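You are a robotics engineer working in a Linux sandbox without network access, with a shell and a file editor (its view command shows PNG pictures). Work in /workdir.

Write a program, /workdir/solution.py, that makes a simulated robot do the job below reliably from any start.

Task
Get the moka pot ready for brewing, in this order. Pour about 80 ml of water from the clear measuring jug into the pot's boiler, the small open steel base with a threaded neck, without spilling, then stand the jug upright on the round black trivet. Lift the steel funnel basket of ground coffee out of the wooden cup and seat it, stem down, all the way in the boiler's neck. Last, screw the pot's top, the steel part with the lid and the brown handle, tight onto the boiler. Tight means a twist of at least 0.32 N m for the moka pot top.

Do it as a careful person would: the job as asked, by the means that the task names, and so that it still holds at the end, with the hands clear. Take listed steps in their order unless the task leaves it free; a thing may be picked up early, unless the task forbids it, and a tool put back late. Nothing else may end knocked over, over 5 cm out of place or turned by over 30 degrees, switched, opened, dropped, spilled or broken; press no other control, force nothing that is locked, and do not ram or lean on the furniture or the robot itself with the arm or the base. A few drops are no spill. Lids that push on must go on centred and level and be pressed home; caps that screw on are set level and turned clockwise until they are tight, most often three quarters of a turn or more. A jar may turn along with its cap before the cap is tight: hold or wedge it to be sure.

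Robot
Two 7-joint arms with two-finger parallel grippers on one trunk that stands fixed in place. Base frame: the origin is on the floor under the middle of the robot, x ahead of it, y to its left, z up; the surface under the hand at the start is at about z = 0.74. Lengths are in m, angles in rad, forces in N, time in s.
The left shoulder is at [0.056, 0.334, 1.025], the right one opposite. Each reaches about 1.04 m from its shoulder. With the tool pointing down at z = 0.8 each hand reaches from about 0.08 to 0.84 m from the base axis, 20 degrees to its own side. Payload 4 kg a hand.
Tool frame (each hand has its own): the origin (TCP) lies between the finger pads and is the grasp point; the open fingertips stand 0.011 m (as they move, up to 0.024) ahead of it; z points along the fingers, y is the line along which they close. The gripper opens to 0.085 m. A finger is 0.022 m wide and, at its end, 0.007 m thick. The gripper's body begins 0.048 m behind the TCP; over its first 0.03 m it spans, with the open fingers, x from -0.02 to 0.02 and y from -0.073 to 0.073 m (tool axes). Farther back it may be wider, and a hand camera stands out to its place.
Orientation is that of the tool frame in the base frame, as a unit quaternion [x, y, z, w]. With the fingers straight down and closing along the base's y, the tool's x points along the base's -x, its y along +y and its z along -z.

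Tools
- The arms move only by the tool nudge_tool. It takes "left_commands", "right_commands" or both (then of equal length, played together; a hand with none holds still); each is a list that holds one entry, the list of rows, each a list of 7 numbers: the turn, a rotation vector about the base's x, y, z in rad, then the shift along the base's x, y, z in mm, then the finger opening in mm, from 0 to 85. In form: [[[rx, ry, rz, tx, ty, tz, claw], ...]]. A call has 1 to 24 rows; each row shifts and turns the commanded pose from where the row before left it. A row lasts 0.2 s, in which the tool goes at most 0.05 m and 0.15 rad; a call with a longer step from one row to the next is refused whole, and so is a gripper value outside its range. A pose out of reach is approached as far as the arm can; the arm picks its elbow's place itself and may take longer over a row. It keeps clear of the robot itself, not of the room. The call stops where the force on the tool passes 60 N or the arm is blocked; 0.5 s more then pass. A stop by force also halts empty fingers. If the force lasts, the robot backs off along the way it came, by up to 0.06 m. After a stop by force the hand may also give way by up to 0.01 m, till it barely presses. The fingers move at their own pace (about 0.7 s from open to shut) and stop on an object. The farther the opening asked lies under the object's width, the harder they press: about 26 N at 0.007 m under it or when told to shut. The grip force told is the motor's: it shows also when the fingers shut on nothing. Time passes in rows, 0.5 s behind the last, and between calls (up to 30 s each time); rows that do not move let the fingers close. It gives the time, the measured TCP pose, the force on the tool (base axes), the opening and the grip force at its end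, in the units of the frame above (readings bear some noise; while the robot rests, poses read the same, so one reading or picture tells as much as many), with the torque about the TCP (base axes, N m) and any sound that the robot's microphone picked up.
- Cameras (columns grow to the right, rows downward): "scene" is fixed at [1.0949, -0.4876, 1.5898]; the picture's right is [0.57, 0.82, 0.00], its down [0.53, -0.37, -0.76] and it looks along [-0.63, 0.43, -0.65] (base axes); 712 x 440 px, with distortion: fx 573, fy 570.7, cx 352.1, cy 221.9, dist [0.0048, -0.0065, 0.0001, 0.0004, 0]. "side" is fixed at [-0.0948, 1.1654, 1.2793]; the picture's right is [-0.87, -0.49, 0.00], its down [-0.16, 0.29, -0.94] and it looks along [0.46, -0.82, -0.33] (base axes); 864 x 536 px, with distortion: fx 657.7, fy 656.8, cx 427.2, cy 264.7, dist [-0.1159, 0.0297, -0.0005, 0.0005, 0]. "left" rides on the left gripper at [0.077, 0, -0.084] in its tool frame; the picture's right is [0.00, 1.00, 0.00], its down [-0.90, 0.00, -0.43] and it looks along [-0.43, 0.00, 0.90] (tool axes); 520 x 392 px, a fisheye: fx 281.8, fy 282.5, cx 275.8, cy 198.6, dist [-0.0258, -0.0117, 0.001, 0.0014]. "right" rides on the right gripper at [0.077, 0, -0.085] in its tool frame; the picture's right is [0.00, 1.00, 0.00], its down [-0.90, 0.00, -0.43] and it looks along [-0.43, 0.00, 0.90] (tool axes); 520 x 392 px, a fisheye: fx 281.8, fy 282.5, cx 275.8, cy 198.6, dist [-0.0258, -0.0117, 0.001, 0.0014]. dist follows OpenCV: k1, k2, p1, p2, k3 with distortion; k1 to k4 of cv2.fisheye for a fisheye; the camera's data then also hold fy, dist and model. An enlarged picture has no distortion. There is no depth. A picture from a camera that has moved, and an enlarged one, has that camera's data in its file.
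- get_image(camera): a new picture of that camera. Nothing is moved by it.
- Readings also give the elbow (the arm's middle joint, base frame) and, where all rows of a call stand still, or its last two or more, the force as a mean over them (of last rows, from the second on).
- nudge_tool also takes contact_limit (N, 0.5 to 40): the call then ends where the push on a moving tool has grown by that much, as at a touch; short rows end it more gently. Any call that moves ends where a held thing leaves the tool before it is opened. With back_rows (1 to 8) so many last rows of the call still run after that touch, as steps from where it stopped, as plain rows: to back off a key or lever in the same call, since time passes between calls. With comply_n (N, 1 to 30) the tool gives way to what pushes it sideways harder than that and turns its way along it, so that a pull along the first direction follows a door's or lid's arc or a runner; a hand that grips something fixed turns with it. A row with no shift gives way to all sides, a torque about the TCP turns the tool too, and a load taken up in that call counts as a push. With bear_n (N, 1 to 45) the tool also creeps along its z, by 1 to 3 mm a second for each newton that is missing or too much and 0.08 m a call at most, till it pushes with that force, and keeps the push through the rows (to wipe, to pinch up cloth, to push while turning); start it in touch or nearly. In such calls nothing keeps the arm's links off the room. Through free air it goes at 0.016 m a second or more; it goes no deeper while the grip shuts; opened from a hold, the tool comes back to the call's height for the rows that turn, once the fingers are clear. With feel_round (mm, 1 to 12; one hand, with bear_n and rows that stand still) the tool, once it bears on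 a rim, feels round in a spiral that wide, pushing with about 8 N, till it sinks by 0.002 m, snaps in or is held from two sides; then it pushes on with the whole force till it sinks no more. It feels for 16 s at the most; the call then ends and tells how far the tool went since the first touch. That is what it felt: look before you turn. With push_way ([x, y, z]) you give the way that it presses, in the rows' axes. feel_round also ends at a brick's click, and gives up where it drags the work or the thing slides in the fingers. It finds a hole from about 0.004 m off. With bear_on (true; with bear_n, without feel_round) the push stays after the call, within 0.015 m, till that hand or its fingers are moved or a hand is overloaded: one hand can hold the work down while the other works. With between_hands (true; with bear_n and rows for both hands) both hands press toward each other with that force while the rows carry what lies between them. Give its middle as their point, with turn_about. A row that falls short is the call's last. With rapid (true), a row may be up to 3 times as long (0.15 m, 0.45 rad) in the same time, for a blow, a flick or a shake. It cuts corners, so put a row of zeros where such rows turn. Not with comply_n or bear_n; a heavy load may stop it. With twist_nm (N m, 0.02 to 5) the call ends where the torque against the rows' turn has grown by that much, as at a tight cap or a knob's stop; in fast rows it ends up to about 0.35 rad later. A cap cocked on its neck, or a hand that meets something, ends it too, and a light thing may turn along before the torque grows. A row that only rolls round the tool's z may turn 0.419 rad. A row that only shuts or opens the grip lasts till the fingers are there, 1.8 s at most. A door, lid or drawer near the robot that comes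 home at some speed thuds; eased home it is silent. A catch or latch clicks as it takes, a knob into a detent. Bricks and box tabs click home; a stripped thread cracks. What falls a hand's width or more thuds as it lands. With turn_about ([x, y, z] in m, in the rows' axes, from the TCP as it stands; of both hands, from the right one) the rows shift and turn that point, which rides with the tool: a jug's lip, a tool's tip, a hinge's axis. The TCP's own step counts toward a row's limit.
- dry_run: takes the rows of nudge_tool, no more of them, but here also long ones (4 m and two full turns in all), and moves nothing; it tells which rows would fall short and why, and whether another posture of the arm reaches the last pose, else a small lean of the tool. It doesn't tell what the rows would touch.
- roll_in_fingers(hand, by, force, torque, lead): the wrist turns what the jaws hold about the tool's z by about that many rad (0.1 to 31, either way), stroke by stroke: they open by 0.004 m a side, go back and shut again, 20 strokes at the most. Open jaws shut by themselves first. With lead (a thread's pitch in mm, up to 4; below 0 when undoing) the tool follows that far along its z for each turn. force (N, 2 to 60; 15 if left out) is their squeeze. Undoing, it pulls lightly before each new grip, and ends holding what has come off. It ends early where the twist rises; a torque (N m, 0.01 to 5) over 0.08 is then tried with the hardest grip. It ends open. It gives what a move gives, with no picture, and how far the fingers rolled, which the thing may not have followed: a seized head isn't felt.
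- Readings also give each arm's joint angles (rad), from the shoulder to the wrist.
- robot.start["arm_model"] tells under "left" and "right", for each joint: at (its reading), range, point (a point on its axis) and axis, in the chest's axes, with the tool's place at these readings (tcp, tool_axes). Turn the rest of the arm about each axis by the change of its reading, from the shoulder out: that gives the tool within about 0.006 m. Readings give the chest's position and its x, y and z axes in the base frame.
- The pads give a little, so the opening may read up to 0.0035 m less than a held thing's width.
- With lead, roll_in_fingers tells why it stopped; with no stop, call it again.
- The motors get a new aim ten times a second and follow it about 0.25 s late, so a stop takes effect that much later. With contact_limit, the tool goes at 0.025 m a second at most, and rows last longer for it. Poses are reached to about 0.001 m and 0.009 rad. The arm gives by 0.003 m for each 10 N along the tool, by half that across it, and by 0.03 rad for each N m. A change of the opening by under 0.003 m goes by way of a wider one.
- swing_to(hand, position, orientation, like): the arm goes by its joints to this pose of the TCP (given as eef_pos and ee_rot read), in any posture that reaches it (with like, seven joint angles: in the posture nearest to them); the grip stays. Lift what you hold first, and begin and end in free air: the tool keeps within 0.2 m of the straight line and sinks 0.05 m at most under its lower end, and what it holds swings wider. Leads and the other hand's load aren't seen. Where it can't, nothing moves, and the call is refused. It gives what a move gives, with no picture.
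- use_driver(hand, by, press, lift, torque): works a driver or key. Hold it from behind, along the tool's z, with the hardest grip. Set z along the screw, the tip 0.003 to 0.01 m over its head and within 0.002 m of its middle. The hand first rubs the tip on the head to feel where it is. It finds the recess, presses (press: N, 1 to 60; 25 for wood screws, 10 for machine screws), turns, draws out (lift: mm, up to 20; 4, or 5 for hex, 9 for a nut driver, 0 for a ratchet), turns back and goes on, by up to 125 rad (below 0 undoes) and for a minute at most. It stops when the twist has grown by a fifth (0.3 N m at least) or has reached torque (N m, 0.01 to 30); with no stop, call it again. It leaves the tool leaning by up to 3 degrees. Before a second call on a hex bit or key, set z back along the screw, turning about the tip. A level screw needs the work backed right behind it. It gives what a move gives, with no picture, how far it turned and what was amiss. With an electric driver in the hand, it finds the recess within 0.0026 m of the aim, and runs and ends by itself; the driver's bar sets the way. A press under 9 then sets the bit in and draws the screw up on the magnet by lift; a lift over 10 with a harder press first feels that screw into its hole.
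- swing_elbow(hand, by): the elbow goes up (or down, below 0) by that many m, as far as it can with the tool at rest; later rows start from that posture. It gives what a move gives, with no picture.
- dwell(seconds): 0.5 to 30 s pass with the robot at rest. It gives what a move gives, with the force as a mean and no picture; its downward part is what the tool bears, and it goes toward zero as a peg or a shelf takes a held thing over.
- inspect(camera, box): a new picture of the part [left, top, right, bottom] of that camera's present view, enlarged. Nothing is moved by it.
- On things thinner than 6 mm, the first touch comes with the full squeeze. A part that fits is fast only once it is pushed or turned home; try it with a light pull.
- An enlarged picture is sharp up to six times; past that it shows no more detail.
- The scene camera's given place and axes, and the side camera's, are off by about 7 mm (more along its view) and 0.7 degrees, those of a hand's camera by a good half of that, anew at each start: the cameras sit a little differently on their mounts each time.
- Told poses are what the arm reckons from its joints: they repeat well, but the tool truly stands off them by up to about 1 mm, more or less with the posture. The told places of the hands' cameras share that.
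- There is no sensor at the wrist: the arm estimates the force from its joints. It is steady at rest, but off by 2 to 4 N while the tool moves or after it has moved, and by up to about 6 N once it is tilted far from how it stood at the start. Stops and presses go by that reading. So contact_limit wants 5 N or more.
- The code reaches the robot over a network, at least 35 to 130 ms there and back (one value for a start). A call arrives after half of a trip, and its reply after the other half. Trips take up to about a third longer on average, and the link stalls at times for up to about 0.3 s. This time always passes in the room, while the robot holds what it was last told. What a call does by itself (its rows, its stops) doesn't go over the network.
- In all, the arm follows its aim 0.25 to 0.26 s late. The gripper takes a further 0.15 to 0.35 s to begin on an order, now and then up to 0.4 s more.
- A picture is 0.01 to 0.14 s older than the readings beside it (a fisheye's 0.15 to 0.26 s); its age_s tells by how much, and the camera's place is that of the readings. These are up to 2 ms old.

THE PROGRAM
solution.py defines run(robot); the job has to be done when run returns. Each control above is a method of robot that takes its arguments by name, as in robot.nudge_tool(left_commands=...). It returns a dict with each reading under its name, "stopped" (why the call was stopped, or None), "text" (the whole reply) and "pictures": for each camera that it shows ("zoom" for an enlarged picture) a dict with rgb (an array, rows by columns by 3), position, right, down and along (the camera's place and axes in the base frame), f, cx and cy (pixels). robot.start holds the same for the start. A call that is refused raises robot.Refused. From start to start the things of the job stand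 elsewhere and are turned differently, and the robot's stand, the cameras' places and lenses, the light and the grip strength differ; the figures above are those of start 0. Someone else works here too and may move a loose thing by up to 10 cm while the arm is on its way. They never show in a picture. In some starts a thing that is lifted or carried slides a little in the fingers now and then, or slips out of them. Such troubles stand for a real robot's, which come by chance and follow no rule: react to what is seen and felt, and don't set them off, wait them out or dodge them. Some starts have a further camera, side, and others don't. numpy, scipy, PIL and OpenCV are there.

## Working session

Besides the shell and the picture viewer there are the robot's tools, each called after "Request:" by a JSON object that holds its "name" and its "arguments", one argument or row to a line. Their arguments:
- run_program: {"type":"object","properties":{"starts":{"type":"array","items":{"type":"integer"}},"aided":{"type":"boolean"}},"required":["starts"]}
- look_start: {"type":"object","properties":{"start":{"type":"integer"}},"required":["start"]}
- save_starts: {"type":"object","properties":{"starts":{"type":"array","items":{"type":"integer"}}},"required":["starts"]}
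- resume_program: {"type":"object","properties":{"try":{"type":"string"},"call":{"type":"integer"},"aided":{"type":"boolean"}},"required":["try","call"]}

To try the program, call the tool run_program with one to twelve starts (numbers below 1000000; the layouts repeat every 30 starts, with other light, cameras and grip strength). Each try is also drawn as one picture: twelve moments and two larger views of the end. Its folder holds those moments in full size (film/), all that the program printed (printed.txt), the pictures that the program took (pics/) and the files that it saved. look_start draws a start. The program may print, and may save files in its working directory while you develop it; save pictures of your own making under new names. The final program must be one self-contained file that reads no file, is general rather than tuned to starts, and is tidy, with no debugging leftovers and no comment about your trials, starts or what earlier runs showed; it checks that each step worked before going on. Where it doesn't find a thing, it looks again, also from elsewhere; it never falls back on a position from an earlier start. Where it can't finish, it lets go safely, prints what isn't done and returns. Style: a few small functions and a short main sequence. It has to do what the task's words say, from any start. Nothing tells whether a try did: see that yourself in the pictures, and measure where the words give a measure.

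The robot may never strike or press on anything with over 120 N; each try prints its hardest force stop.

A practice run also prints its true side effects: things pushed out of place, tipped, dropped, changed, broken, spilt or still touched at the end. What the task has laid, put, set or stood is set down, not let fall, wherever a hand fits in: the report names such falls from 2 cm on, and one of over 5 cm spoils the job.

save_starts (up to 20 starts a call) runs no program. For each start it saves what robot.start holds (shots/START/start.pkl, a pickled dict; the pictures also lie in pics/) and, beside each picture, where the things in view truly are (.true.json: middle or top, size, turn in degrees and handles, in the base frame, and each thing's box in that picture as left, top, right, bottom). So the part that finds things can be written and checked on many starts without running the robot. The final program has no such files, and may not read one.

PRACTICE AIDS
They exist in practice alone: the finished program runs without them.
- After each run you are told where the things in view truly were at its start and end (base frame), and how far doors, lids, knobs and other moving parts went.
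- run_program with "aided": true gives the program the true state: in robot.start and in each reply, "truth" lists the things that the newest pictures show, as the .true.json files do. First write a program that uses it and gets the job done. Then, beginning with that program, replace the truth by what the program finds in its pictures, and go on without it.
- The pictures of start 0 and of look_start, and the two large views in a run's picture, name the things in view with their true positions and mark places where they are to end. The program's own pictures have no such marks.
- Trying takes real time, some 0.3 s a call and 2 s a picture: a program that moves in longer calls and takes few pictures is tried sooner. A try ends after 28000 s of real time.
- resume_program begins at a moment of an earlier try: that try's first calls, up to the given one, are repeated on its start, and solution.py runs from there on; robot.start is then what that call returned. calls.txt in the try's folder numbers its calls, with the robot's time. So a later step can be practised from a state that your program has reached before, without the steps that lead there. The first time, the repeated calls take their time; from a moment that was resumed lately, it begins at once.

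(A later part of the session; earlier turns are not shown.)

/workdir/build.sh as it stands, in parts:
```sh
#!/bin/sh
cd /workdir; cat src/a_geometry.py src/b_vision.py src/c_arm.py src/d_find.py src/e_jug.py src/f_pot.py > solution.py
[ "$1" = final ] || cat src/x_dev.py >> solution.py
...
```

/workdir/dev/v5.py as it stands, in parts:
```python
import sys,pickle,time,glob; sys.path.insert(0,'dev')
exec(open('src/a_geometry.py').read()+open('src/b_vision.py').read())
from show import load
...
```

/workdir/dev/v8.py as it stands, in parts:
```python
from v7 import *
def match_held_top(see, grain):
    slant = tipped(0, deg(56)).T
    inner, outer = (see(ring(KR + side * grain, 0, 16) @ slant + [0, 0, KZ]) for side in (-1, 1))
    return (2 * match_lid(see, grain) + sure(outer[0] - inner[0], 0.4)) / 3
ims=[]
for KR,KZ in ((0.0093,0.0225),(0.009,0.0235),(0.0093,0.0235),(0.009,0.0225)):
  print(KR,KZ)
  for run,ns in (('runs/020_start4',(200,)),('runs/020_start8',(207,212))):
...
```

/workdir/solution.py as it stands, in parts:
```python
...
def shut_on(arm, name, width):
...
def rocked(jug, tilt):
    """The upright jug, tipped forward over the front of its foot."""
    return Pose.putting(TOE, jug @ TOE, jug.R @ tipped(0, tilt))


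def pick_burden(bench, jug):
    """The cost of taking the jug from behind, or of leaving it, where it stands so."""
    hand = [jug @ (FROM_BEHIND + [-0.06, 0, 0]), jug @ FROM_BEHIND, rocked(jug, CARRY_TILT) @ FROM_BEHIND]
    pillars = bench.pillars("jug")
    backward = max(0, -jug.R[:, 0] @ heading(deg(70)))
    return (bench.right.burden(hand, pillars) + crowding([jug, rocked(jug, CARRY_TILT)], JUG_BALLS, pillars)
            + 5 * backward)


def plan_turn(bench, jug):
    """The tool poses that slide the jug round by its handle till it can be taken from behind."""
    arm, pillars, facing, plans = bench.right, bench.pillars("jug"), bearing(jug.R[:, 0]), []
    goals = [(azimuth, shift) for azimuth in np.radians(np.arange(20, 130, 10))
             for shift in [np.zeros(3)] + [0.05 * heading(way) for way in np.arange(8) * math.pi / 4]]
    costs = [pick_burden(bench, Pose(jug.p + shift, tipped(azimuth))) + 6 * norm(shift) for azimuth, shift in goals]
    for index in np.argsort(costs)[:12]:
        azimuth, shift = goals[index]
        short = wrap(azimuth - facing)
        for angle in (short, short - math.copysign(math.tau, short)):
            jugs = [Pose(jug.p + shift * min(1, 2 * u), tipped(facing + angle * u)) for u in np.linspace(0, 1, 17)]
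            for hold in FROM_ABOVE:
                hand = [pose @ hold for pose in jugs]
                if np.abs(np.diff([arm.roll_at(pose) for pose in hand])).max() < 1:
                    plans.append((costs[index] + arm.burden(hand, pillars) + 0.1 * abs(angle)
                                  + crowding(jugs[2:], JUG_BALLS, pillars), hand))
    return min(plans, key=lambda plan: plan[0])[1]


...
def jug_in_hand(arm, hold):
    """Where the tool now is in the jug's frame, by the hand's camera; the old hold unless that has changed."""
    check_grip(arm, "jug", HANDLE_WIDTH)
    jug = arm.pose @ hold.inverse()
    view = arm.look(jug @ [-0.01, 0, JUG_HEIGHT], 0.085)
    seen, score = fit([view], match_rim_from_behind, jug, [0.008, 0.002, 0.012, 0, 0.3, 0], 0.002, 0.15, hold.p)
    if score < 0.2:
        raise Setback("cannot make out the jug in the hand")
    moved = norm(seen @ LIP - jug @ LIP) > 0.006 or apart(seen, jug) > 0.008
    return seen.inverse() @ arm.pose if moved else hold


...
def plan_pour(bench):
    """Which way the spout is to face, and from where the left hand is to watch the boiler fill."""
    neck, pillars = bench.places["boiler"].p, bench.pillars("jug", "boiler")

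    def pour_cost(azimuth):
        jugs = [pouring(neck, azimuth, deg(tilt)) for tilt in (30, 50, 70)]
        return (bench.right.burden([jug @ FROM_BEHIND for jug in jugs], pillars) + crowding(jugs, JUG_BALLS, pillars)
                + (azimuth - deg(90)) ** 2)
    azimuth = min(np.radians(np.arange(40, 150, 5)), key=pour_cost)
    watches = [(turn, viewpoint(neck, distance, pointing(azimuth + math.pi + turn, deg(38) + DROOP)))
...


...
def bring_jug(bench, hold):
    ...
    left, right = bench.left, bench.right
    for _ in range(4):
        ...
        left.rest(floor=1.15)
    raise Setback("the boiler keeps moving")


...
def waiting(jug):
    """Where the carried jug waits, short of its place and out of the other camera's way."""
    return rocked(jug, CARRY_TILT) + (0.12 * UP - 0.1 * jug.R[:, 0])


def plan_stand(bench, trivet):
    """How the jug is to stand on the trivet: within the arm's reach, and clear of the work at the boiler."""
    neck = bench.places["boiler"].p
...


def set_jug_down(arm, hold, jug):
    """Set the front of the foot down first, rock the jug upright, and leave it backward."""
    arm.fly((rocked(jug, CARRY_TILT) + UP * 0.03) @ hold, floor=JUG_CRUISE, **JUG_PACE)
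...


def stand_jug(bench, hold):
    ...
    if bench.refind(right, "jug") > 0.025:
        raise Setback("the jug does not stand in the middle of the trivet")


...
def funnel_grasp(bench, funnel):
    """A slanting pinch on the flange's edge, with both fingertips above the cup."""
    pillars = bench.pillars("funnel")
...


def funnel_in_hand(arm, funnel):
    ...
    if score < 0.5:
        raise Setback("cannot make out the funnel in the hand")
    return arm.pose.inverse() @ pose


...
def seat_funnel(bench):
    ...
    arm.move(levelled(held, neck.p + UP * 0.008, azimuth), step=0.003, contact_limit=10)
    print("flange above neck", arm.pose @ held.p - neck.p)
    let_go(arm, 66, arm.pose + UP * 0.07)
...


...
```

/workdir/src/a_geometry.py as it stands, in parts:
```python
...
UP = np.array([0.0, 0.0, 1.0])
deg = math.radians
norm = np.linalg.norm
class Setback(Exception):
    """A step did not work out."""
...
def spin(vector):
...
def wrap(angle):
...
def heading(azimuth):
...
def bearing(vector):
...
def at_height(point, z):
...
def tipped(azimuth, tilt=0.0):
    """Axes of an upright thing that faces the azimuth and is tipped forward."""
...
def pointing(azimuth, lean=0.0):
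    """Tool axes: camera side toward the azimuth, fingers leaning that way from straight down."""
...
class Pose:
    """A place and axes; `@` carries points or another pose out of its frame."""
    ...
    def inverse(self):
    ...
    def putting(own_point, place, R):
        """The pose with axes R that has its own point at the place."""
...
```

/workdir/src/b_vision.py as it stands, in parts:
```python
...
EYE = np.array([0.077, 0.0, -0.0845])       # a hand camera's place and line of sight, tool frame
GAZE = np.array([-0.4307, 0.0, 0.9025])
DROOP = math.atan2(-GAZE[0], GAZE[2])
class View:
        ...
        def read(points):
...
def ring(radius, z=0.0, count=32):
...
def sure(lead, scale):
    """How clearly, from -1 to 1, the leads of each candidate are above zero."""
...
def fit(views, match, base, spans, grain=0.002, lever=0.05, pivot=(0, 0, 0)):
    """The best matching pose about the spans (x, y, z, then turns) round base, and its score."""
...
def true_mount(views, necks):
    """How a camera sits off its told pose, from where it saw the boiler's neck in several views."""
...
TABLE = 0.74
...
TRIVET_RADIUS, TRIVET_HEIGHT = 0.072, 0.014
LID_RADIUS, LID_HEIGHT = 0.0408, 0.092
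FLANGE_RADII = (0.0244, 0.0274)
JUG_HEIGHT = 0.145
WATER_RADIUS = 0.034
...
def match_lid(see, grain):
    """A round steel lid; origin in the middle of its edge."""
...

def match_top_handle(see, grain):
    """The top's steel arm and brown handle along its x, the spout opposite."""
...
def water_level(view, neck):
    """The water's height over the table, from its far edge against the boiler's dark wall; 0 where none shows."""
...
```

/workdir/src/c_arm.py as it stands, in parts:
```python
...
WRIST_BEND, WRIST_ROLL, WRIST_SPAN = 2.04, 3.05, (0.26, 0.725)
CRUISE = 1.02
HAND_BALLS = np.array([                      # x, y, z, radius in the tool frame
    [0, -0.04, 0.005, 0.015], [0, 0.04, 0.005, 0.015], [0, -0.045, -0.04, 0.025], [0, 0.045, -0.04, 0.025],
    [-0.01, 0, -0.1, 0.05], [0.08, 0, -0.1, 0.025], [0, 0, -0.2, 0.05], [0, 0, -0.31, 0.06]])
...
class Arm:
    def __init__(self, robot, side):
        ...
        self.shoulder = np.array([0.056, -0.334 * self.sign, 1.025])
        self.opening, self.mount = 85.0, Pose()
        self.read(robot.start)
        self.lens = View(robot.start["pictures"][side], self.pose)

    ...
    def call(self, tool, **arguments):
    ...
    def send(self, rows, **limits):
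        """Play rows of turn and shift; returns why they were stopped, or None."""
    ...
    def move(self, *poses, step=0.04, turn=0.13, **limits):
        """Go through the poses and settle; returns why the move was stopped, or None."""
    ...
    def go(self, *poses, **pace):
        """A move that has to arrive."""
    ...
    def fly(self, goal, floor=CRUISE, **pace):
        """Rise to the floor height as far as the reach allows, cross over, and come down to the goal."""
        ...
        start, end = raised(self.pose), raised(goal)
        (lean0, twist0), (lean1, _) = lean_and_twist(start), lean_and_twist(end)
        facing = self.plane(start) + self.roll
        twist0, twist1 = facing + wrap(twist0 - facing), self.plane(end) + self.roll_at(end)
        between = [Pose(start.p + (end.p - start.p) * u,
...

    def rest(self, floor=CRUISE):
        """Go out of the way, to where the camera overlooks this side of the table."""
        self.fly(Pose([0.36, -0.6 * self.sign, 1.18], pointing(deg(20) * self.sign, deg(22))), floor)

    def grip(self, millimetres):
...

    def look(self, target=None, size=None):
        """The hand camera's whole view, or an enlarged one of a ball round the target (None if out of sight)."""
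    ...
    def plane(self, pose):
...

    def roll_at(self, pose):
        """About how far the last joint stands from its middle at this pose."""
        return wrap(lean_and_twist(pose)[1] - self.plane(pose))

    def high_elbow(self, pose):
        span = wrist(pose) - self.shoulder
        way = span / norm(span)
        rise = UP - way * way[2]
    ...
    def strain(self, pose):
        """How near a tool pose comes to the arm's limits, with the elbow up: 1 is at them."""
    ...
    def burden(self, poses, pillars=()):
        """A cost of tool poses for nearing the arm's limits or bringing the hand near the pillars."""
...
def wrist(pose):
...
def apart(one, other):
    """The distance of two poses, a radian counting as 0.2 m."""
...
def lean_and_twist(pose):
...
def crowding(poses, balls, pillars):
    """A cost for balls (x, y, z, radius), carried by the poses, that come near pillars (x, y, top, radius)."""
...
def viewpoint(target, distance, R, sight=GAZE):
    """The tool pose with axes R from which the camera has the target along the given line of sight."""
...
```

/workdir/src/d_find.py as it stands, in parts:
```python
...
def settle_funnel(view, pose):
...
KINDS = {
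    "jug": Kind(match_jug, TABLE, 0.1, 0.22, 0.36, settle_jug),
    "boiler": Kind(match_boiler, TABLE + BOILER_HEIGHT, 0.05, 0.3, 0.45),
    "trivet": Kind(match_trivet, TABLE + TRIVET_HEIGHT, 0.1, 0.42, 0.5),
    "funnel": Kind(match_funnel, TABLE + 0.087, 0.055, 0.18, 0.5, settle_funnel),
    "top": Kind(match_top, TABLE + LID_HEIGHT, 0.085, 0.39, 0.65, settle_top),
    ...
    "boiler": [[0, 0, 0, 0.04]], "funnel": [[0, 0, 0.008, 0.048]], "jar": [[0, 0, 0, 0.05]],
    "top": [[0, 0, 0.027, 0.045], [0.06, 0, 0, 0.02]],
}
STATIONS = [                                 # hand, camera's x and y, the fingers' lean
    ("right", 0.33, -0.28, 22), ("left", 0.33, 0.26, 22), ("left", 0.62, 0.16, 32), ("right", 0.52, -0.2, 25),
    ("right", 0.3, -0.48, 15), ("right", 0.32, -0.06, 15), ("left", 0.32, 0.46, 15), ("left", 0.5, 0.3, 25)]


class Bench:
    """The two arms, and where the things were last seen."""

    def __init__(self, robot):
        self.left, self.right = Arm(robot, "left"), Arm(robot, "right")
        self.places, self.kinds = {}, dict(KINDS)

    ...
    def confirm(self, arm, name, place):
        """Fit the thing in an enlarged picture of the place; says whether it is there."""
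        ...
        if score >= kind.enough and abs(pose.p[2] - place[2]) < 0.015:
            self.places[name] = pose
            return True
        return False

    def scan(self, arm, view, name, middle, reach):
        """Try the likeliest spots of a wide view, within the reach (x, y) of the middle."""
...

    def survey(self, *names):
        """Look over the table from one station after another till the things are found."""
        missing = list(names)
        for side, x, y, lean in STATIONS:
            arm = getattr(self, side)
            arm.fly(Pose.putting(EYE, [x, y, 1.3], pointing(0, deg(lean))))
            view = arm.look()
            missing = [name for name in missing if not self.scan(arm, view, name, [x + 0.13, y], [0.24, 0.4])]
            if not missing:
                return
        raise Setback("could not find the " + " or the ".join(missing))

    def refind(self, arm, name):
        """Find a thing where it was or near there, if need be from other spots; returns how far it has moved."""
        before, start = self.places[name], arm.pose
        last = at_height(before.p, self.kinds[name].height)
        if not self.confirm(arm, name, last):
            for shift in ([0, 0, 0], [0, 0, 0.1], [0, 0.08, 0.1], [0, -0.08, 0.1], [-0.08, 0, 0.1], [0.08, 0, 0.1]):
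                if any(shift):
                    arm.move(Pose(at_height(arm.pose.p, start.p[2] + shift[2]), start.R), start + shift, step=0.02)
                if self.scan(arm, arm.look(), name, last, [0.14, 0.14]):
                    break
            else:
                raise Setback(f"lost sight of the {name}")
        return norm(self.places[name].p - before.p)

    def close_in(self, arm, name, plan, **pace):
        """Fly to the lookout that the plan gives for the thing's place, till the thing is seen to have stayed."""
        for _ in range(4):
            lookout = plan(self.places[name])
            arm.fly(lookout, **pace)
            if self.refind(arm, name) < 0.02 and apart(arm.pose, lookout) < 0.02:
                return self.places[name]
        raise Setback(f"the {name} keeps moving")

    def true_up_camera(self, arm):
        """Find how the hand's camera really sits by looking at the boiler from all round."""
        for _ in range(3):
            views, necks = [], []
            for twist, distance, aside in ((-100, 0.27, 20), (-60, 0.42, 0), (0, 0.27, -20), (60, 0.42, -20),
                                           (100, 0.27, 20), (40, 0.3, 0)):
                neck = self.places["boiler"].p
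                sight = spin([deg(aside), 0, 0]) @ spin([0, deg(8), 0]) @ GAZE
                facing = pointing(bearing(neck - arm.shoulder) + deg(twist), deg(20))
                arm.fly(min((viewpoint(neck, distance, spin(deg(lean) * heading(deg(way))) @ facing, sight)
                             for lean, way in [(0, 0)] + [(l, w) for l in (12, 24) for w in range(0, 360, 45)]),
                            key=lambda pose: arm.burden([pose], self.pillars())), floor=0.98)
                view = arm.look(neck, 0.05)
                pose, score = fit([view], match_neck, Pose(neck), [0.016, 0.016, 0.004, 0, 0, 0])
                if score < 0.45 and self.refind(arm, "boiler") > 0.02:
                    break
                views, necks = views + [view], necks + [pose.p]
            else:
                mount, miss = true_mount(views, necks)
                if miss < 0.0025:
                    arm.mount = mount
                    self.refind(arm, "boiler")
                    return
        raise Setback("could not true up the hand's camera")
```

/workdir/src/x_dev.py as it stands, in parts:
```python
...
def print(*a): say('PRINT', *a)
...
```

```bash
cd /workdir && cp -r src src_v1 && python - <<'EOF'
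s=open('src/b_vision.py').read()
s=s.replace('''def match_top_handle''','''def match_held_top(see, grain):
    """The lid and its dark knob as the camera of the hand that holds it sees them, x toward that camera."""
    inner, outer = (see(ring(0.0092 + side * grain, 0, 16) @ tipped(0, deg(56)).T + 0.0225 * UP) for side in (-1, 1))
    return (2 * match_lid(see, grain) + sure(outer[0] - inner[0], 0.4)) / 3


def match_top_handle''')
open('src/b_vision.py','w').write(s)

s=open('src/c_arm.py').read()
s=s.replace('''        self.opening, self.mount = 85.0, Pose()
''','''        self.opening, self.mount = 85.0, Pose()
        self.holding, self.held = None, Pose()       # the name of what it holds, and that thing's pose in the tool
''')
s=s.replace('''twist0, twist1 = facing + wrap(twist0 - facing), self.plane(end) + self.roll_at(end)''','''twist0, twist1 = facing + wrap(twist0 - facing), self.plane(end) + wrap(twist1 - self.plane(end))''')
s=s.replace("(lean0, twist0), (lean1, _) =","(lean0, twist0), (lean1, twist1) =")
s=s.replace('''    def look(self, target''','''    def shut_on(self, name, pose):
        self.grip(0)
        self.holding, self.held = name, self.pose.inverse() @ pose
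        self.held.p[1] = 0
        self.check_grip()

    def check_grip(self):
        if abs(self.width - PINCH_WIDTHS[self.holding]) > 0.006:
            name, self.holding = self.holding, None
            raise Setback(f"the {name} is not in the fingers")

    def let_go(self, opening, *retreat):
        self.grip(opening)
        self.holding = None
        self.move(*retreat, step=0.015)

    def load(self):
        """The pose of the held thing."""
        return self.pose @ self.held

    def placing(self, pose):
        """The tool pose that gives the held thing this pose."""
        return pose @ self.held.inverse()

    def look(self, target''')
old=s[s.index('    def roll_at(self'):s.index('    def high_elbow')]
new='''    def roll_at(self, pose):
        """About how far the last joint stands from its middle at this pose, with the elbow up."""
        rough = wrap(lean_and_twist(pose)[1] - self.plane(pose))
        x, y, _ = (wrist(pose) - self.high_elbow(pose)) @ pose.R
        return rough + wrap(2 * (math.atan2(y, x) - rough)) / 2

'''
s=s.replace(old,new)
s=s.replace('''CRUISE = 1.02
''','''CRUISE = 1.02
PINCH_WIDTHS = {"jug": 0.0216, "funnel": 2 * FLANGE_RADII[1], "top": 2 * LID_RADIUS}
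''')
open('src/c_arm.py','w').write(s)

s=open('src/d_find.py').read()
s=s.replace('''    "top": [[0, 0, 0.027, 0.045], [0.06, 0, 0, 0.02]],
''','''    "top": [[0, 0, 0.032, 0.045], [0.06, 0, 0, 0.02]], "trivet": [[0, 0, 0, TRIVET_RADIUS]],
''')
old=s[s.index('STATIONS ='):s.index('\n\nclass Bench')]
new='''STATIONS = [                                 # hand, camera's x and y, the fingers' lean
    ("right", 0.33, -0.28, 22), ("left", 0.33, 0.26, 22), ("left", 0.62, 0.16, 32), ("right", 0.52, -0.2, 25),
    ("right", 0.3, -0.48, 15), ("left", 0.32, 0.46, 15), ("left", 0.4, 0.06, 15), ("right", 0.68, -0.05, 32)]
'''
s=s.replace(old,new)
old=s[s.index('    def survey'):s.index('    def true_up_camera')]
new='''    def survey(self, *names):
        """Look over the table with the free hands, from one station after another, till the things are found."""
        missing = list(names)
        for side, x, y, lean in STATIONS:
            arm = getattr(self, side)
            if missing and not arm.holding:
                arm.fly(Pose.putting(EYE, [x, y, 1.3], pointing(0, deg(lean))), floor=1.15)
                view = arm.look()
                missing = [name for name in missing if not self.scan(arm, view, name, [x + 0.13, y], [0.24, 0.4])]
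        for arm in (self.left, self.right):
            if not arm.holding:
                arm.rest()
        if missing:
            raise Setback("could not find the " + " or the ".join(missing))

    def refind(self, arm, name):
        """Find a thing where it was or near there, if need be from other spots; returns how far it has moved."""
        before, start = self.places[name], arm.pose
        last = at_height(before.p, self.kinds[name].height)
        if not (self.confirm(arm, name, last) or self.scan(arm, arm.look(), name, last, [0.14, 0.14])):
            high = start + 0.1 * UP
            for spot in sorted((high + 0.08 * heading(way * math.pi / 2) for way in range(4)), key=arm.strain)[:3]:
                arm.move(high, spot, step=0.02)
                found = self.scan(arm, arm.look(), name, last, [0.14, 0.14])
                if found:
                    break
            arm.move(high, step=0.02)
            if not found:
                self.lost.add(name)
                raise Setback(f"lost sight of the {name}")
        return norm(self.places[name].p - before.p)

    def close_in(self, arm, name, plan, **pace):
        """Fly to the lookout that the plan gives for the thing's place, till the thing is seen to have stayed."""
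        for _ in range(4):
            lookout = plan(self.places[name])
            arm.fly(lookout, **pace)
            if self.refind(arm, name) < 0.02:
                return self.places[name]
        raise Setback(f"the {name} keeps moving")

    def note(self, name, pose, looks_like=None):
        """Keep where a thing has been put, and what it looks like there."""
        self.places[name] = pose
        self.kinds[name] = (looks_like or self.kinds[name])._replace(height=pose.p[2])

'''
s=s.replace(old,new)
s=s.replace("self.places, self.kinds = {}, dict(KINDS)","self.places, self.kinds, self.lost = {}, dict(KINDS), {\"jug\", \"boiler\", \"trivet\", \"funnel\", \"top\"}")
s=s.replace('''            self.places[name] = pose
            return True
''','''            self.places[name] = pose
            self.lost.discard(name)
            return True
''')
s=s.replace('''    def survey(self, *names):
        """Look over the table with the free hands, from one station after another, till the things are found."""
        missing = list(names)
''','''    def survey(self):
        """Look over the table with the free hands, from one station after another, till nothing is missing."""
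''').replace("if missing and not arm.holding","if self.lost and not arm.holding").replace('''                missing = [name for name in missing if not self.scan(arm, view, name, [x + 0.13, y], [0.24, 0.4])]
''','''                for name in sorted(self.lost):
                    self.scan(arm, view, name, [x + 0.13, y], [0.24, 0.4])
''').replace('''        if missing:
            raise Setback("could not find the " + " or the ".join(missing))''','''        if self.lost:
            raise Setback("could not find the " + " or the ".join(sorted(self.lost)))''')
old=s[s.index('    def true_up_camera'):]
new='''    def true_up_camera(self, arm):
        """Find how the hand's camera really sits by looking at the boiler from all round."""
        views, necks = [], []
        for twist, distance, aside in ((-100, 0.27, 20), (-60, 0.42, 0), (0, 0.27, -20), (60, 0.42, -20),
                                       (100, 0.27, 20), (40, 0.3, 0)):
            neck = self.places["boiler"].p
            sight = spin([deg(aside), 0, 0]) @ spin([0, deg(8), 0]) @ GAZE
            facing = pointing(bearing(neck - arm.shoulder) + deg(twist), deg(20))
            leans = [deg(lean) * heading(deg(way)) for lean in (0, 12, 24) for way in range(0, 360, 45)]
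            arm.fly(min((viewpoint(neck, distance, spin(lean) @ facing, sight) for lean in leans),
                        key=lambda pose: arm.burden([pose], self.pillars())), floor=0.98)
            view = arm.look(neck, 0.05)
            pose, score = fit([view], match_neck, Pose(neck), [0.016, 0.016, 0.004, 0, 0, 0])
            if score > 0.4:
                views, necks = views + [view], necks + [pose.p]
            elif self.refind(arm, "boiler") > 0.02:
                raise Setback("the boiler has moved")
        mount, miss = true_mount(views, necks) if len(views) > 4 else (None, math.inf)
        if miss > 0.002:
            raise Setback(f"the {arm.side} camera's views of the boiler do not agree")
        arm.mount = mount
        self.refind(arm, "boiler")
        arm.rest()
'''
s=s.replace(old,new)
open('src/d_find.py','w').write(s)
EOF
cat > src/e_jug.py <<'EOF'


# ---------------------------------------------------------------- the jug

LIP, TOE = np.array([0.0725, 0, JUG_HEIGHT]), np.array([0.0525, 0, 0])
FROM_BEHIND = Pose([-0.096, 0, 0.108], pointing(0, deg(75)))        # the tool in the jug's frame
FROM_ABOVE = [Pose([-0.089, 0, 0.125], pointing(0, deg(-15))), Pose([-0.089, 0, 0.125], pointing(math.pi, deg(15)))]
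JUG_BALLS = np.array([[0, 0, 0.05, 0.058], [0, 0, 0.11, 0.061], [0.055, 0, 0.135, 0.02],
                      [-0.088, 0, 0.05, 0.014], [-0.088, 0, 0.125, 0.014]])
CARRY_TILT = deg(30)    # tipped forward, the jug's weight twists the pinch on its handle less
JUG_PACE = dict(floor=1.065, step=0.022, turn=0.07)
WANTED_ML, ML_PER_RADIAN, BOILER_FLOOR = 80.0, 1100.0, 0.003


def rocked(jug, tilt):
    """The upright jug, tipped forward over the front of its foot."""
    return Pose.putting(TOE, jug @ TOE, jug.R @ tipped(0, tilt))


def pick_burden(bench, jug):
    """The cost of taking the jug from behind, or of leaving it, where it stands so."""
    hand = [jug @ (FROM_BEHIND + [-0.06, 0, 0]), jug @ FROM_BEHIND, rocked(jug, CARRY_TILT) @ FROM_BEHIND]
    pillars, backward = bench.pillars("jug", "trivet"), max(0, -jug.R[:, 0] @ heading(deg(70)))
    return (bench.right.burden(hand, pillars) + crowding([jug, rocked(jug, CARRY_TILT)], JUG_BALLS, pillars)
            + 5 * backward)


def plan_turn(bench, jug):
    """The tool poses that slide the jug round by its handle till it can be taken from behind."""
    arm, pillars, facing, plans = bench.right, bench.pillars("jug"), bearing(jug.R[:, 0]), []
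    goals = [(azimuth, shift) for azimuth in np.radians(np.arange(20, 130, 10))
             for shift in [np.zeros(3)] + [0.05 * heading(way) for way in np.arange(8) * math.pi / 4]]
    costs = [pick_burden(bench, Pose(jug.p + shift, tipped(azimuth))) + 6 * norm(shift) for azimuth, shift in goals]
    for index in np.argsort(costs)[:12]:
        azimuth, shift = goals[index]
        short = wrap(azimuth - facing)
        for angle in (short, short - math.copysign(math.tau, short)):
            jugs = [Pose(jug.p + shift * min(1, 2 * u), tipped(facing + angle * u)) for u in np.linspace(0, 1, 17)]
            for hold in FROM_ABOVE:
                hand = [pose @ hold for pose in jugs]
                jump = np.abs(np.diff([arm.roll_at(pose) for pose in hand])).max()
                plans.append((costs[index] + arm.burden(hand, pillars) + 0.1 * abs(angle) + 100 * (jump > 1)
                              + crowding(jugs[2:], JUG_BALLS, pillars), hand))
    return min(plans, key=lambda plan: plan[0])[1]


def turn_jug(bench):
    arm = bench.right

    def lookout(jug):
        twist = lean_and_twist(plan_turn(bench, jug)[0])[1]
        return min((viewpoint(jug @ (JUG_HEIGHT * UP), 0.27, pointing(twist, deg(lean))) for lean in (5, 15, 25)),
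                   key=arm.strain)
    jug = bench.close_in(arm, "jug", lookout)
    hand = plan_turn(bench, jug)
    arm.fly(hand[0] + UP * 0.06, floor=0.97)
    arm.go(hand[0], step=0.005, contact_limit=12)
    arm.shut_on("jug", jug)
    arm.move(*hand, step=0.012, turn=0.1)
    bench.places["jug"] = Pose(at_height(arm.load().p, jug.p[2]), tipped(bearing(arm.load().R[:, 0])))
    arm.let_go(50, arm.pose + UP * 0.07)


def see_held_jug(arm, watcher=None):
    """Check how the jug lies in the fingers; a second camera in front of it makes that exact."""
    arm.check_grip()
    jug, pinch = arm.load(), arm.held.inverse().p
    views = [arm.look(jug @ (JUG_HEIGHT * UP), 0.09)]
    seen, score = fit(views, match_rim_from_behind, jug, [0.008, 0.002, 0.012, 0, 0.3, 0], 0.002, 0.15, pinch)
    if watcher:
        views.append(watcher.look(jug @ (JUG_HEIGHT * UP), 0.09))
        seen, score = fit(views, match_rim_from_behind, seen, [0.004, 0.002, 0.004, 0, 0.03, 0.04], 0.002, 0.15, pinch)
    if score < 0.2:
        raise Setback("cannot make out the jug in the hand")
    if max(norm(seen @ LIP - jug @ LIP), apart(seen, jug) / 2) > (0.002 if watcher else 0.007):
        arm.held = arm.pose.inverse() @ seen


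def take_jug(bench):
    arm = bench.right
    arm.opening = 50.0
    if pick_burden(bench, bench.places["jug"]) > 0.7:
        turn_jug(bench)
    jug = bench.close_in(arm, "jug", lambda jug: jug @ Pose([-0.1, 0, 0.24], pointing(0, deg(55))))
    if pick_burden(bench, jug) > 2:
        raise Setback("the jug's handle is out of reach")
    arm.go(jug @ (FROM_BEHIND + [-0.05, 0, 0.08]), jug @ (FROM_BEHIND + [-0.04, 0, 0]), step=0.025)
    arm.go(jug @ FROM_BEHIND, step=0.005, contact_limit=12)
    arm.shut_on("jug", arm.pose @ FROM_BEHIND.inverse())
    arm.go(*[arm.placing(rocked(jug, CARRY_TILT * u) + UP * 0.015 * u) for u in np.linspace(0, 1, 7)],
           step=0.01, turn=0.05)
    see_held_jug(arm)


def pouring(neck, azimuth, tilt):
    """The jug with its lip low over the boiler's mouth and its foot clear of the table."""
    R = tipped(azimuth, tilt)
    height = max(neck[2] + 0.012, TABLE + 0.02 + (R @ (LIP - TOE))[2])
    return Pose.putting(LIP, at_height(neck - 0.007 * heading(azimuth), height), R)


def plan_pour(bench):
    """Which way the spout is to face, and from where the left hand is to watch the boiler fill."""
    neck, pillars = bench.places["boiler"].p, bench.pillars("jug", "boiler")

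    def pour_cost(azimuth):
        jugs = [pouring(neck, azimuth, deg(tilt)) for tilt in (30, 50, 70)]
        return (bench.right.burden([jug @ FROM_BEHIND for jug in jugs], pillars) + crowding(jugs, JUG_BALLS, pillars)
                + (azimuth - deg(90)) ** 2)
    azimuth = min(np.radians(np.arange(40, 150, 5)), key=pour_cost)
    watches = [(turn, viewpoint(neck, distance, pointing(azimuth + math.pi + turn, deg(38) + DROOP)))
               for turn in np.radians(np.arange(-70, 71, 10)) for distance in (0.3, 0.38)]
    return azimuth, min(watches, key=lambda watch: bench.left.burden([watch[1]], pillars) + 0.3 * watch[0] ** 2)[1]


def bring_jug(bench):
    """Carry the jug up to the boiler, the left hand watching; returns the way that the spout faces."""
    left, right = bench.left, bench.right
    for _ in range(4):
        azimuth, watch = plan_pour(bench)
        left.fly(watch)
        near = pouring(bench.places["boiler"].p, azimuth, CARRY_TILT) + (0.03 * UP - 0.05 * heading(azimuth))
        right.fly(right.placing(near), **JUG_PACE)
        see_held_jug(right)
        if bench.refind(left, "boiler") < 0.015:
            return azimuth
        left.rest()
    raise Setback("the boiler keeps moving")


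def millilitres(arm, neck):
    """The water in the boiler, as the arm's camera sees it."""
    view = arm.look(neck, 0.045)
    seen, score = fit([view], match_neck, Pose(neck), [0.004, 0.004, 0, 0, 0, 0], 0.001)
    if score < 0.3 or norm(seen.p - neck) > 0.005:
        raise Setback("the boiler has moved")
    return max(0.0, water_level(view, seen.p) - BOILER_FLOOR) * math.pi * WATER_RADIUS ** 2 * 1e6


def trickle(bench, azimuth, water):
    """Tip the jug a little further whenever the flow ebbs, and back once the boiler nears the wanted level."""
    left, right, neck = bench.left, bench.right, bench.places["boiler"].p

    def tip(*tilts, step=0.012, turn=0.05):
        return right.move(*[right.placing(pouring(neck, azimuth, tilt)) for tilt in tilts], step=step, turn=turn)
    tilt, rise = deg(48), 0.0
    tip(*np.linspace(CARRY_TILT, tilt, 4))
    try:
        while water + np.clip(rise, 0, 8) < WANTED_ML - 4:
            if rise < 3:
                see_held_jug(right, left)
                tilt += np.clip(0.8 * (WANTED_ML - water) / ML_PER_RADIAN, deg(0.5), deg(1.5))
                if tilt > deg(72) or tip(tilt, step=0.005, turn=0.02):
                    raise Setback("the pour does not go as it should")
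            if water:
                right.call("dwell", seconds=0.5)
            before, water = water, millilitres(left, neck)
            rise = water - before
    finally:
        tip(*np.linspace(tilt - deg(6), CARRY_TILT, 5))


def pour_water(bench):
    if not bench.right.holding:
        take_jug(bench)
    azimuth, neck = bring_jug(bench), bench.places["boiler"].p
    water = millilitres(bench.left, neck)
    if water < WANTED_ML - 8:
        trickle(bench, azimuth, water)
        water = millilitres(bench.left, neck)
    if water < WANTED_ML - 8:
        raise Setback("the boiler holds too little water")
    print(f"The boiler holds about {water:.0f} ml of water" + (", which is too much." if water > WANTED_ML + 15 else "."))


def waiting(jug):
    """Where the carried jug waits, short of its place and out of the other camera's way."""
    return rocked(jug, CARRY_TILT) + (0.12 * UP - 0.1 * jug.R[:, 0])


def plan_stand(bench):
    """How the jug is to stand on the trivet: within the arm's reach, and clear of the work at the boiler."""
    trivet, neck = bench.places["trivet"].p, bench.places["boiler"].p
    jugs = [Pose(trivet + shift * heading(bearing(trivet - neck)), tipped(azimuth))
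            for azimuth in np.radians(np.arange(-20, 160, 5)) for shift in (0, 0.012)]
    return min(jugs, key=lambda jug: pick_burden(bench, jug) + bench.right.burden([waiting(jug) @ FROM_BEHIND])
               + 20 * norm(jug.p - trivet) + crowding([jug], JUG_BALLS, [[*neck[:2], 1.0, 0.08]]))


def set_jug_down(bench, jug):
    """Set the front of the foot down first, rock the jug upright, and leave it backward."""
    arm = bench.right
    arm.fly(arm.placing(rocked(jug, CARRY_TILT) + UP * 0.03), **JUG_PACE)
    see_held_jug(arm)
    arm.move(*[arm.placing(rocked(jug, CARRY_TILT * u) + UP * 0.004 * u) for u in np.linspace(1, 0, 7)],
             step=0.005, turn=0.04, contact_limit=20)
    if apart(arm.load(), jug) > 0.02:
        raise Setback("something is in the jug's way")
    bench.note("jug", jug)
    back = arm.pose + -0.05 * jug.R[:, 0]
    arm.let_go(50, back, back + UP * 0.08)


def stand_jug(bench):
    left, right = bench.left, bench.right
    left.rest()
    if not right.holding:
        take_jug(bench)
    bench.refind(left, "trivet")
    for _ in range(4):
        jug = plan_stand(bench)
        right.fly(right.placing(waiting(jug)), **JUG_PACE)
        see_held_jug(right)
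        if bench.refind(left, "trivet") < 0.01:
            break
    else:
        raise Setback("the trivet keeps moving")
    set_jug_down(bench, jug)
    right.go(jug @ Pose([-0.11, 0, 0.24], pointing(0, deg(58))))
    if bench.refind(right, "jug") > 0.025:
        raise Setback("the jug does not stand in the middle of the trivet")
EOF
cat > src/f_pot.py <<'EOF'


# ---------------------------------------------------------------- the funnel

FLANGE_IN_TOOL = np.array([-0.005, 0, 0.0155])
FUNNEL_BALLS = np.array([[0, 0, -0.01, 0.03], [0, 0, -0.05, 0.008]])


def funnel_grasp(bench, funnel):
    """A slanting pinch on the flange's edge, with both fingertips above the cup."""
    pillars = bench.pillars("funnel")
    grasps = [Pose.putting(FLANGE_IN_TOOL, funnel.p, funnel.R @ pointing(azimuth, deg(lean)))
              for azimuth in np.radians(np.arange(-180, 180, 6)) for lean in (45, 57, 69)]
    return min(grasps, key=lambda grasp: bench.right.burden([grasp, grasp + UP * 0.07], pillars)
               + (grasp.R[2, 1] / 0.08) ** 2 + (grasp.R[2, 2] + 0.7) ** 2)


def see_held_funnel(arm):
    arm.check_grip()
    view = arm.look(arm.load().p, 0.045)
    seen, score = settle_funnel(view, fit([view], match_funnel, arm.load(), [0.008, 0.008, 0.008, 0, 0, 0])[0])
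    if score < 0.45:
        raise Setback("cannot make out the funnel in the hand")
    arm.held = arm.pose.inverse() @ seen


def take_funnel(bench):
    arm = bench.right
    arm.opening = 66.0

    def lookout(funnel):
        grasp = funnel_grasp(bench, funnel)
        return grasp + (0.07 * UP - 0.04 * grasp.R[:, 2])
    funnel = bench.close_in(arm, "funnel", lookout)
    bench.scan(arm, arm.look(), "jar", funnel.p, [0.14, 0.14])
    grasp = funnel_grasp(bench, funnel)
    arm.fly(grasp + UP * 0.02, floor=0.9, step=0.02)
    arm.go(grasp, step=0.004, contact_limit=12)
    arm.shut_on("funnel", funnel)
    out = arm.pose + funnel.R[:, 2] * 0.02
    arm.go(out, out + UP * 0.05, step=0.01)
    see_held_funnel(arm)


def levelled(arm, place, azimuth):
    """The tool pose, fingers toward the azimuth, that has the held funnel upright at the place."""
    return arm.placing(Pose(place, tipped(azimuth - bearing(arm.held.R[0] + arm.held.R[2]))))


def plan_funnel(bench, neck):
    """Which way the fingers are to point at the boiler, and from where the camera sees it past the funnel."""
    arm, pillars = bench.right, bench.pillars("boiler", "funnel")

    def lookout(azimuth):
        return levelled(arm, neck.p + 0.075 * UP - 0.14 * heading(azimuth), azimuth)

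    def cost(azimuth):
        hand = [lookout(azimuth), levelled(arm, neck.p, azimuth)]
        return (arm.burden(hand, pillars) + crowding([hand[0] @ arm.held], FUNNEL_BALLS, pillars)
                + 0.03 * abs(wrap(azimuth - deg(60))))
    azimuth = min(np.radians(np.arange(-180, 180, 10)), key=cost)
    return azimuth, lookout(azimuth)


def seat_funnel(bench):
    arm = bench.right
    if not arm.holding:
        take_funnel(bench)
    neck = bench.close_in(arm, "boiler", lambda neck: plan_funnel(bench, neck)[1], step=0.025, turn=0.08)
    azimuth = plan_funnel(bench, neck)[0]

    def over(lift):
        return levelled(arm, neck.p + UP * lift, azimuth)
    see_held_funnel(arm)
    arm.go(over(0.075), step=0.015)
    arm.go(over(0.04), step=0.005, contact_limit=10)
    see_held_funnel(arm)
    touched = arm.move(over(0.035), over(-0.004), step=0.002, contact_limit=10)
    arm.check_grip()
    print("flange above neck", touched, arm.load().p - neck.p)
    if not touched or arm.load().p[2] > neck.p[2] + 0.012:
        arm.move(over(0.075), step=0.01)
        raise Setback("the funnel does not go into the boiler's neck")
    arm.move(arm.pose + UP * 0.001)
    arm.let_go(66, arm.pose + UP * 0.07)
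    bench.note("funnel", neck + UP * 0.002)
    bench.refind(arm, "funnel")
    funnel = bench.places["funnel"]
    print("seated", funnel.p - neck.p, funnel.R[:, 2])
    if norm(funnel.p - neck.p) > 0.008 or funnel.R[2, 2] < math.cos(deg(6)):
        raise Setback("the funnel does not sit in the boiler's neck")
    bench.note("boiler", Pose(at_height(bench.places.pop("funnel").p, neck.p[2] + 0.001)),
               KINDS["funnel"]._replace(settle=None))


# ---------------------------------------------------------------- the top

PINCH_DEPTH, SCREWED_HEIGHT = 0.01, 0.079       # the pinch under the lid; the lid over the boiler's neck
STROKE, PRESS, TIGHT = 2.6, 45.0, 0.37          # the last joint's way to either side; N; N m as the wrist reads it
TOP_BALLS = np.array([[0, 0, -0.045, 0.08]])


def over_lid(arm, place, roll):
    """The tool upright at the pinch on a lid at the place, with the last joint at the roll."""
    pinch = Pose(place - PINCH_DEPTH * UP, pointing(0))
    return Pose(pinch.p, pointing(arm.plane(pinch) + roll))


def pinch_top(bench, arm):
    """Pinch the top across its lid, clear of the handle and the spout, with room to turn it clockwise."""
    arm.opening = 85.0

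    def grasp(top):
        grasps = [Pose(top.p - PINCH_DEPTH * UP, top.R @ pointing(azimuth + deg(skew)))
                  for azimuth in (0, math.pi) for skew in (0, -20, 20)]
        return min(grasps, key=lambda pose: abs(arm.roll_at(pose) - 1.8) + 1.5 * abs(pose.R[:, 0] @ top.R[:, 1]))

    def lookout(top):
        R, across = grasp(top).R, heading(arm.plane(grasp(top)) - math.pi / 2)
        return min((Pose(top.p + UP * 0.12, spin(deg(lean) * across) @ R) for lean in (0, 15)), key=arm.strain)
    top = bench.close_in(arm, "top", lookout, floor=0.97)
    arm.fly(grasp(top) + UP * 0.045, floor=0.9, step=0.02)
    arm.go(grasp(top), step=0.004, contact_limit=12)
    arm.shut_on("top", Pose(top.p, tipped(bearing(arm.pose.R[:, 0]))))
    return top


def see_held_top(arm):
    arm.check_grip()
    view = arm.look(arm.load().p, 0.06)
    seen, score = fit([view], match_held_top, arm.load(), [0.008, 0.002, 0.014, 0, 0, 0], 0.0015)
    if score < 0.35:
        raise Setback("cannot make out the top in the hand")
    if norm(seen.p - arm.load().p) > 0.0025:
        arm.held = arm.pose.inverse() @ seen


def take_top(bench, arm):
    pinch_top(bench, arm)
    arm.go(arm.pose + UP * 0.015, step=0.005)
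    see_held_top(arm)


def set_top_down(bench, arm):
    """Stand the top on a free spot of the table that both hands reach."""
    def cost(place):
        return (sum(hand.strain(over_lid(hand, place, 0)) for hand in (bench.left, bench.right))
                + crowding([Pose(place)], TOP_BALLS, bench.pillars("top")))
    place = min((np.array([x, y, TABLE + LID_HEIGHT]) for x in np.arange(0.32, 0.47, 0.035)
                 for y in np.arange(-0.25, 0.26, 0.05)), key=cost)
    upright = Pose(place, over_lid(arm, place, 0).R @ arm.held.R)
    arm.fly(arm.placing(upright + UP * 0.025), step=0.025)
    arm.move(arm.placing(upright + UP * -0.015), step=0.003, contact_limit=10)
    arm.move(arm.pose + UP * 0.002)
    bench.note("top", upright)
    arm.let_go(85, arm.pose + UP * 0.08)


def top_lookout(bench, arm, neck):
    """From where the camera sees the boiler past the held top."""
    pillars, lid = bench.pillars("top", "boiler"), neck.p + UP * (LID_HEIGHT + 0.03)

    def cost(pose):
        return (arm.burden([pose], pillars) + crowding([pose @ arm.held], TOP_BALLS, pillars)
                + 0.1 * abs(STROKE - arm.roll_at(pose)))
    return min((over_lid(arm, lid, roll) @ Pose(shift) for roll in np.linspace(-1, STROKE, 10)
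                for shift in ([-0.08, -0.07, 0], [-0.08, 0.07, 0], [-0.14, 0, 0])), key=cost)


def set_top_on(bench, arm):
    """Lower the top over the boiler's neck and press it onto the thread; says whether it went on."""
    neck = bench.close_in(arm, "boiler", lambda neck: top_lookout(bench, arm, neck), step=0.025, turn=0.12)

    def over(lift):
        lid = neck.p + UP * (LID_HEIGHT + lift)
        return arm.placing(Pose(lid, over_lid(arm, lid, STROKE).R @ arm.held.R))
    see_held_top(arm)
    arm.fly(over(0.015), floor=0, step=0.015, turn=0.12)
    see_held_top(arm)
    touched = arm.move(over(0.012), over(-0.016), step=0.002, contact_limit=10)
    print("touch", arm.load().p - neck.p)
    for search in ({}, {"feel_round": 4}) if touched else ():
        arm.send([np.zeros(6)] * 3, bear_n=10, **search)
        see_held_top(arm)
        print("seat", arm.load().p - neck.p)
        if abs(arm.load().p[2] - neck.p[2] - SCREWED_HEIGHT - 0.003) < 0.005:
            return True
    arm.move(over(0.03), step=0.01)
    return False


def put_top_on(bench):
    """Set the top on the boiler with the hand that can turn it there, the other one passing it if need be."""
    arm, other = bench.right, bench.left
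    if arm.strain(over_lid(arm, bench.places["boiler"].p + UP * LID_HEIGHT, 0)) > 0.88:
        arm, other = other, arm
    if not (arm.holding or other.holding) and arm.strain(over_lid(arm, bench.places["top"].p, 0)) > 0.88:
        take_top(bench, other)
    if other.holding:
        set_top_down(bench, other)
    other.rest()
    if not arm.holding:
        take_top(bench, arm)
    if not set_top_on(bench, arm):
        set_top_down(bench, arm)
        raise Setback("the top does not go onto the boiler's neck")
    bench.screwer, bench.turned = arm, 0.0


def stroke(bench, arm):
    """Turn the top clockwise as far as the wrist goes, pressing so that the table holds the boiler; True if tight."""
    twists = []
    while arm.roll > 0.2 - STROKE:
        start, press = arm.pose, PRESS if bench.turned > 1.2 else 15
        arm.send([[0, 0, -0.1, 0, 0, 0]] * 4, bear_n=press)
        bench.turned += wrap(bearing(start.R[:, 0]) - bearing(arm.pose.R[:, 0]))
        twists.append(arm.torque[2])
        print("twist", round(bench.turned, 1), arm.pose.p, arm.force, arm.torque[2], arm.roll)
        arm.check_grip()
        if len(twists) > 3 and np.mean(twists[-3:]) > TIGHT:
            return True
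    return False


def screw_top(bench):
    arm, height = bench.screwer, bench.places["boiler"].p[2] + SCREWED_HEIGHT
    for _ in range(5):
        if not arm.holding:
            pinch_top(bench, arm)
        facing = bench.places["top"].R @ arm.held.R.T if False else None
        tight = stroke(bench, arm)
        bench.note("top", Pose(at_height(arm.pose.p, height), tipped(bearing(arm.pose.R[:, 0]))))
        arm.let_go(85, arm.pose + UP * 0.06)
        if tight:
            return
    raise Setback("the top does not come tight")


# ---------------------------------------------------------------- the job

def clear_hands(bench):
    """Open the hands that hold nothing and lift them off whatever they were at."""
    for arm in (bench.left, bench.right):
        if arm.holding and abs(arm.width - PINCH_WIDTHS[arm.holding]) > 0.006:
            arm.holding = None
        if not arm.holding:
            arm.let_go(85, Pose(at_height(arm.pose.p, max(arm.pose.p[2], 0.95)), arm.pose.R))


def put_back(bench, arm):
    """Stand what the hand holds where it came from, or the top on a free spot."""
    if arm.holding == "jug":
        set_jug_down(bench, bench.places["jug"])
    elif arm.holding == "funnel":
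        home = arm.placing(bench.places["funnel"])
        arm.fly(home + UP * 0.07, step=0.025)
        arm.move(home, step=0.003, contact_limit=10)
        arm.let_go(66, arm.pose + UP * 0.07)
    elif arm.holding == "top":
        set_top_down(bench, arm)


def attempt(bench, step, tries=5):
    """Do a step, looking for what is missing and beginning anew after a setback; says whether it is done."""
    for _ in range(tries):
        try:
            if bench.lost:
                bench.survey()
            step(bench)
            return True
        except (Setback, bench.robot.Refused) as setback:
            print("Setback:", setback)
            clear_hands(bench)
    return False


def leave(bench):
    for arm in (bench.left, bench.right):
        attempt(bench, lambda bench: (put_back(bench, arm), arm.rest()), 2)


STEPS = [
    ("finding the things", lambda bench: bench.true_up_camera(bench.left)),
    ("finding the things", lambda bench: bench.true_up_camera(bench.right)),
    ("pouring the water", pour_water),
    ("standing the jug on the trivet", stand_jug),
    ("seating the funnel", seat_funnel),
    ("setting the top on", put_top_on),
    ("screwing the top tight", screw_top),
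]


def run(robot):
    bench, steps = Bench(robot), list(STEPS)
    while steps and attempt(bench, steps[0][1]):
        steps.pop(0)
    bench.lost.clear()
    leave(bench)
    print("Not done: " + ", ".join(name for name, _ in steps) if steps else "The moka pot is ready.")
EOF
python - <<'EOF'
s=open('/workdir/src/f_pot.py').read()
s=s.replace("        facing = bench.places[\"top\"].R @ arm.held.R.T if False else None\n","")
open('/workdir/src/f_pot.py','w').write(s)
s=open('/workdir/src/d_find.py').read()
s=s.replace('''        self.left, self.right = Arm(robot, "left"), Arm(robot, "right")
''','''        self.robot, self.left, self.right = robot, Arm(robot, "left"), Arm(robot, "right")
''')
open('/workdir/src/d_find.py','w').write(s)
s=open('/workdir/src/c_arm.py').read()
s=s.replace("def rest(self, floor=CRUISE):","def rest(self):").replace("deg(22))), floor)","deg(22))), floor=1.15)")
open('/workdir/src/c_arm.py','w').write(s)
EOF
```

```text
(no output)
```

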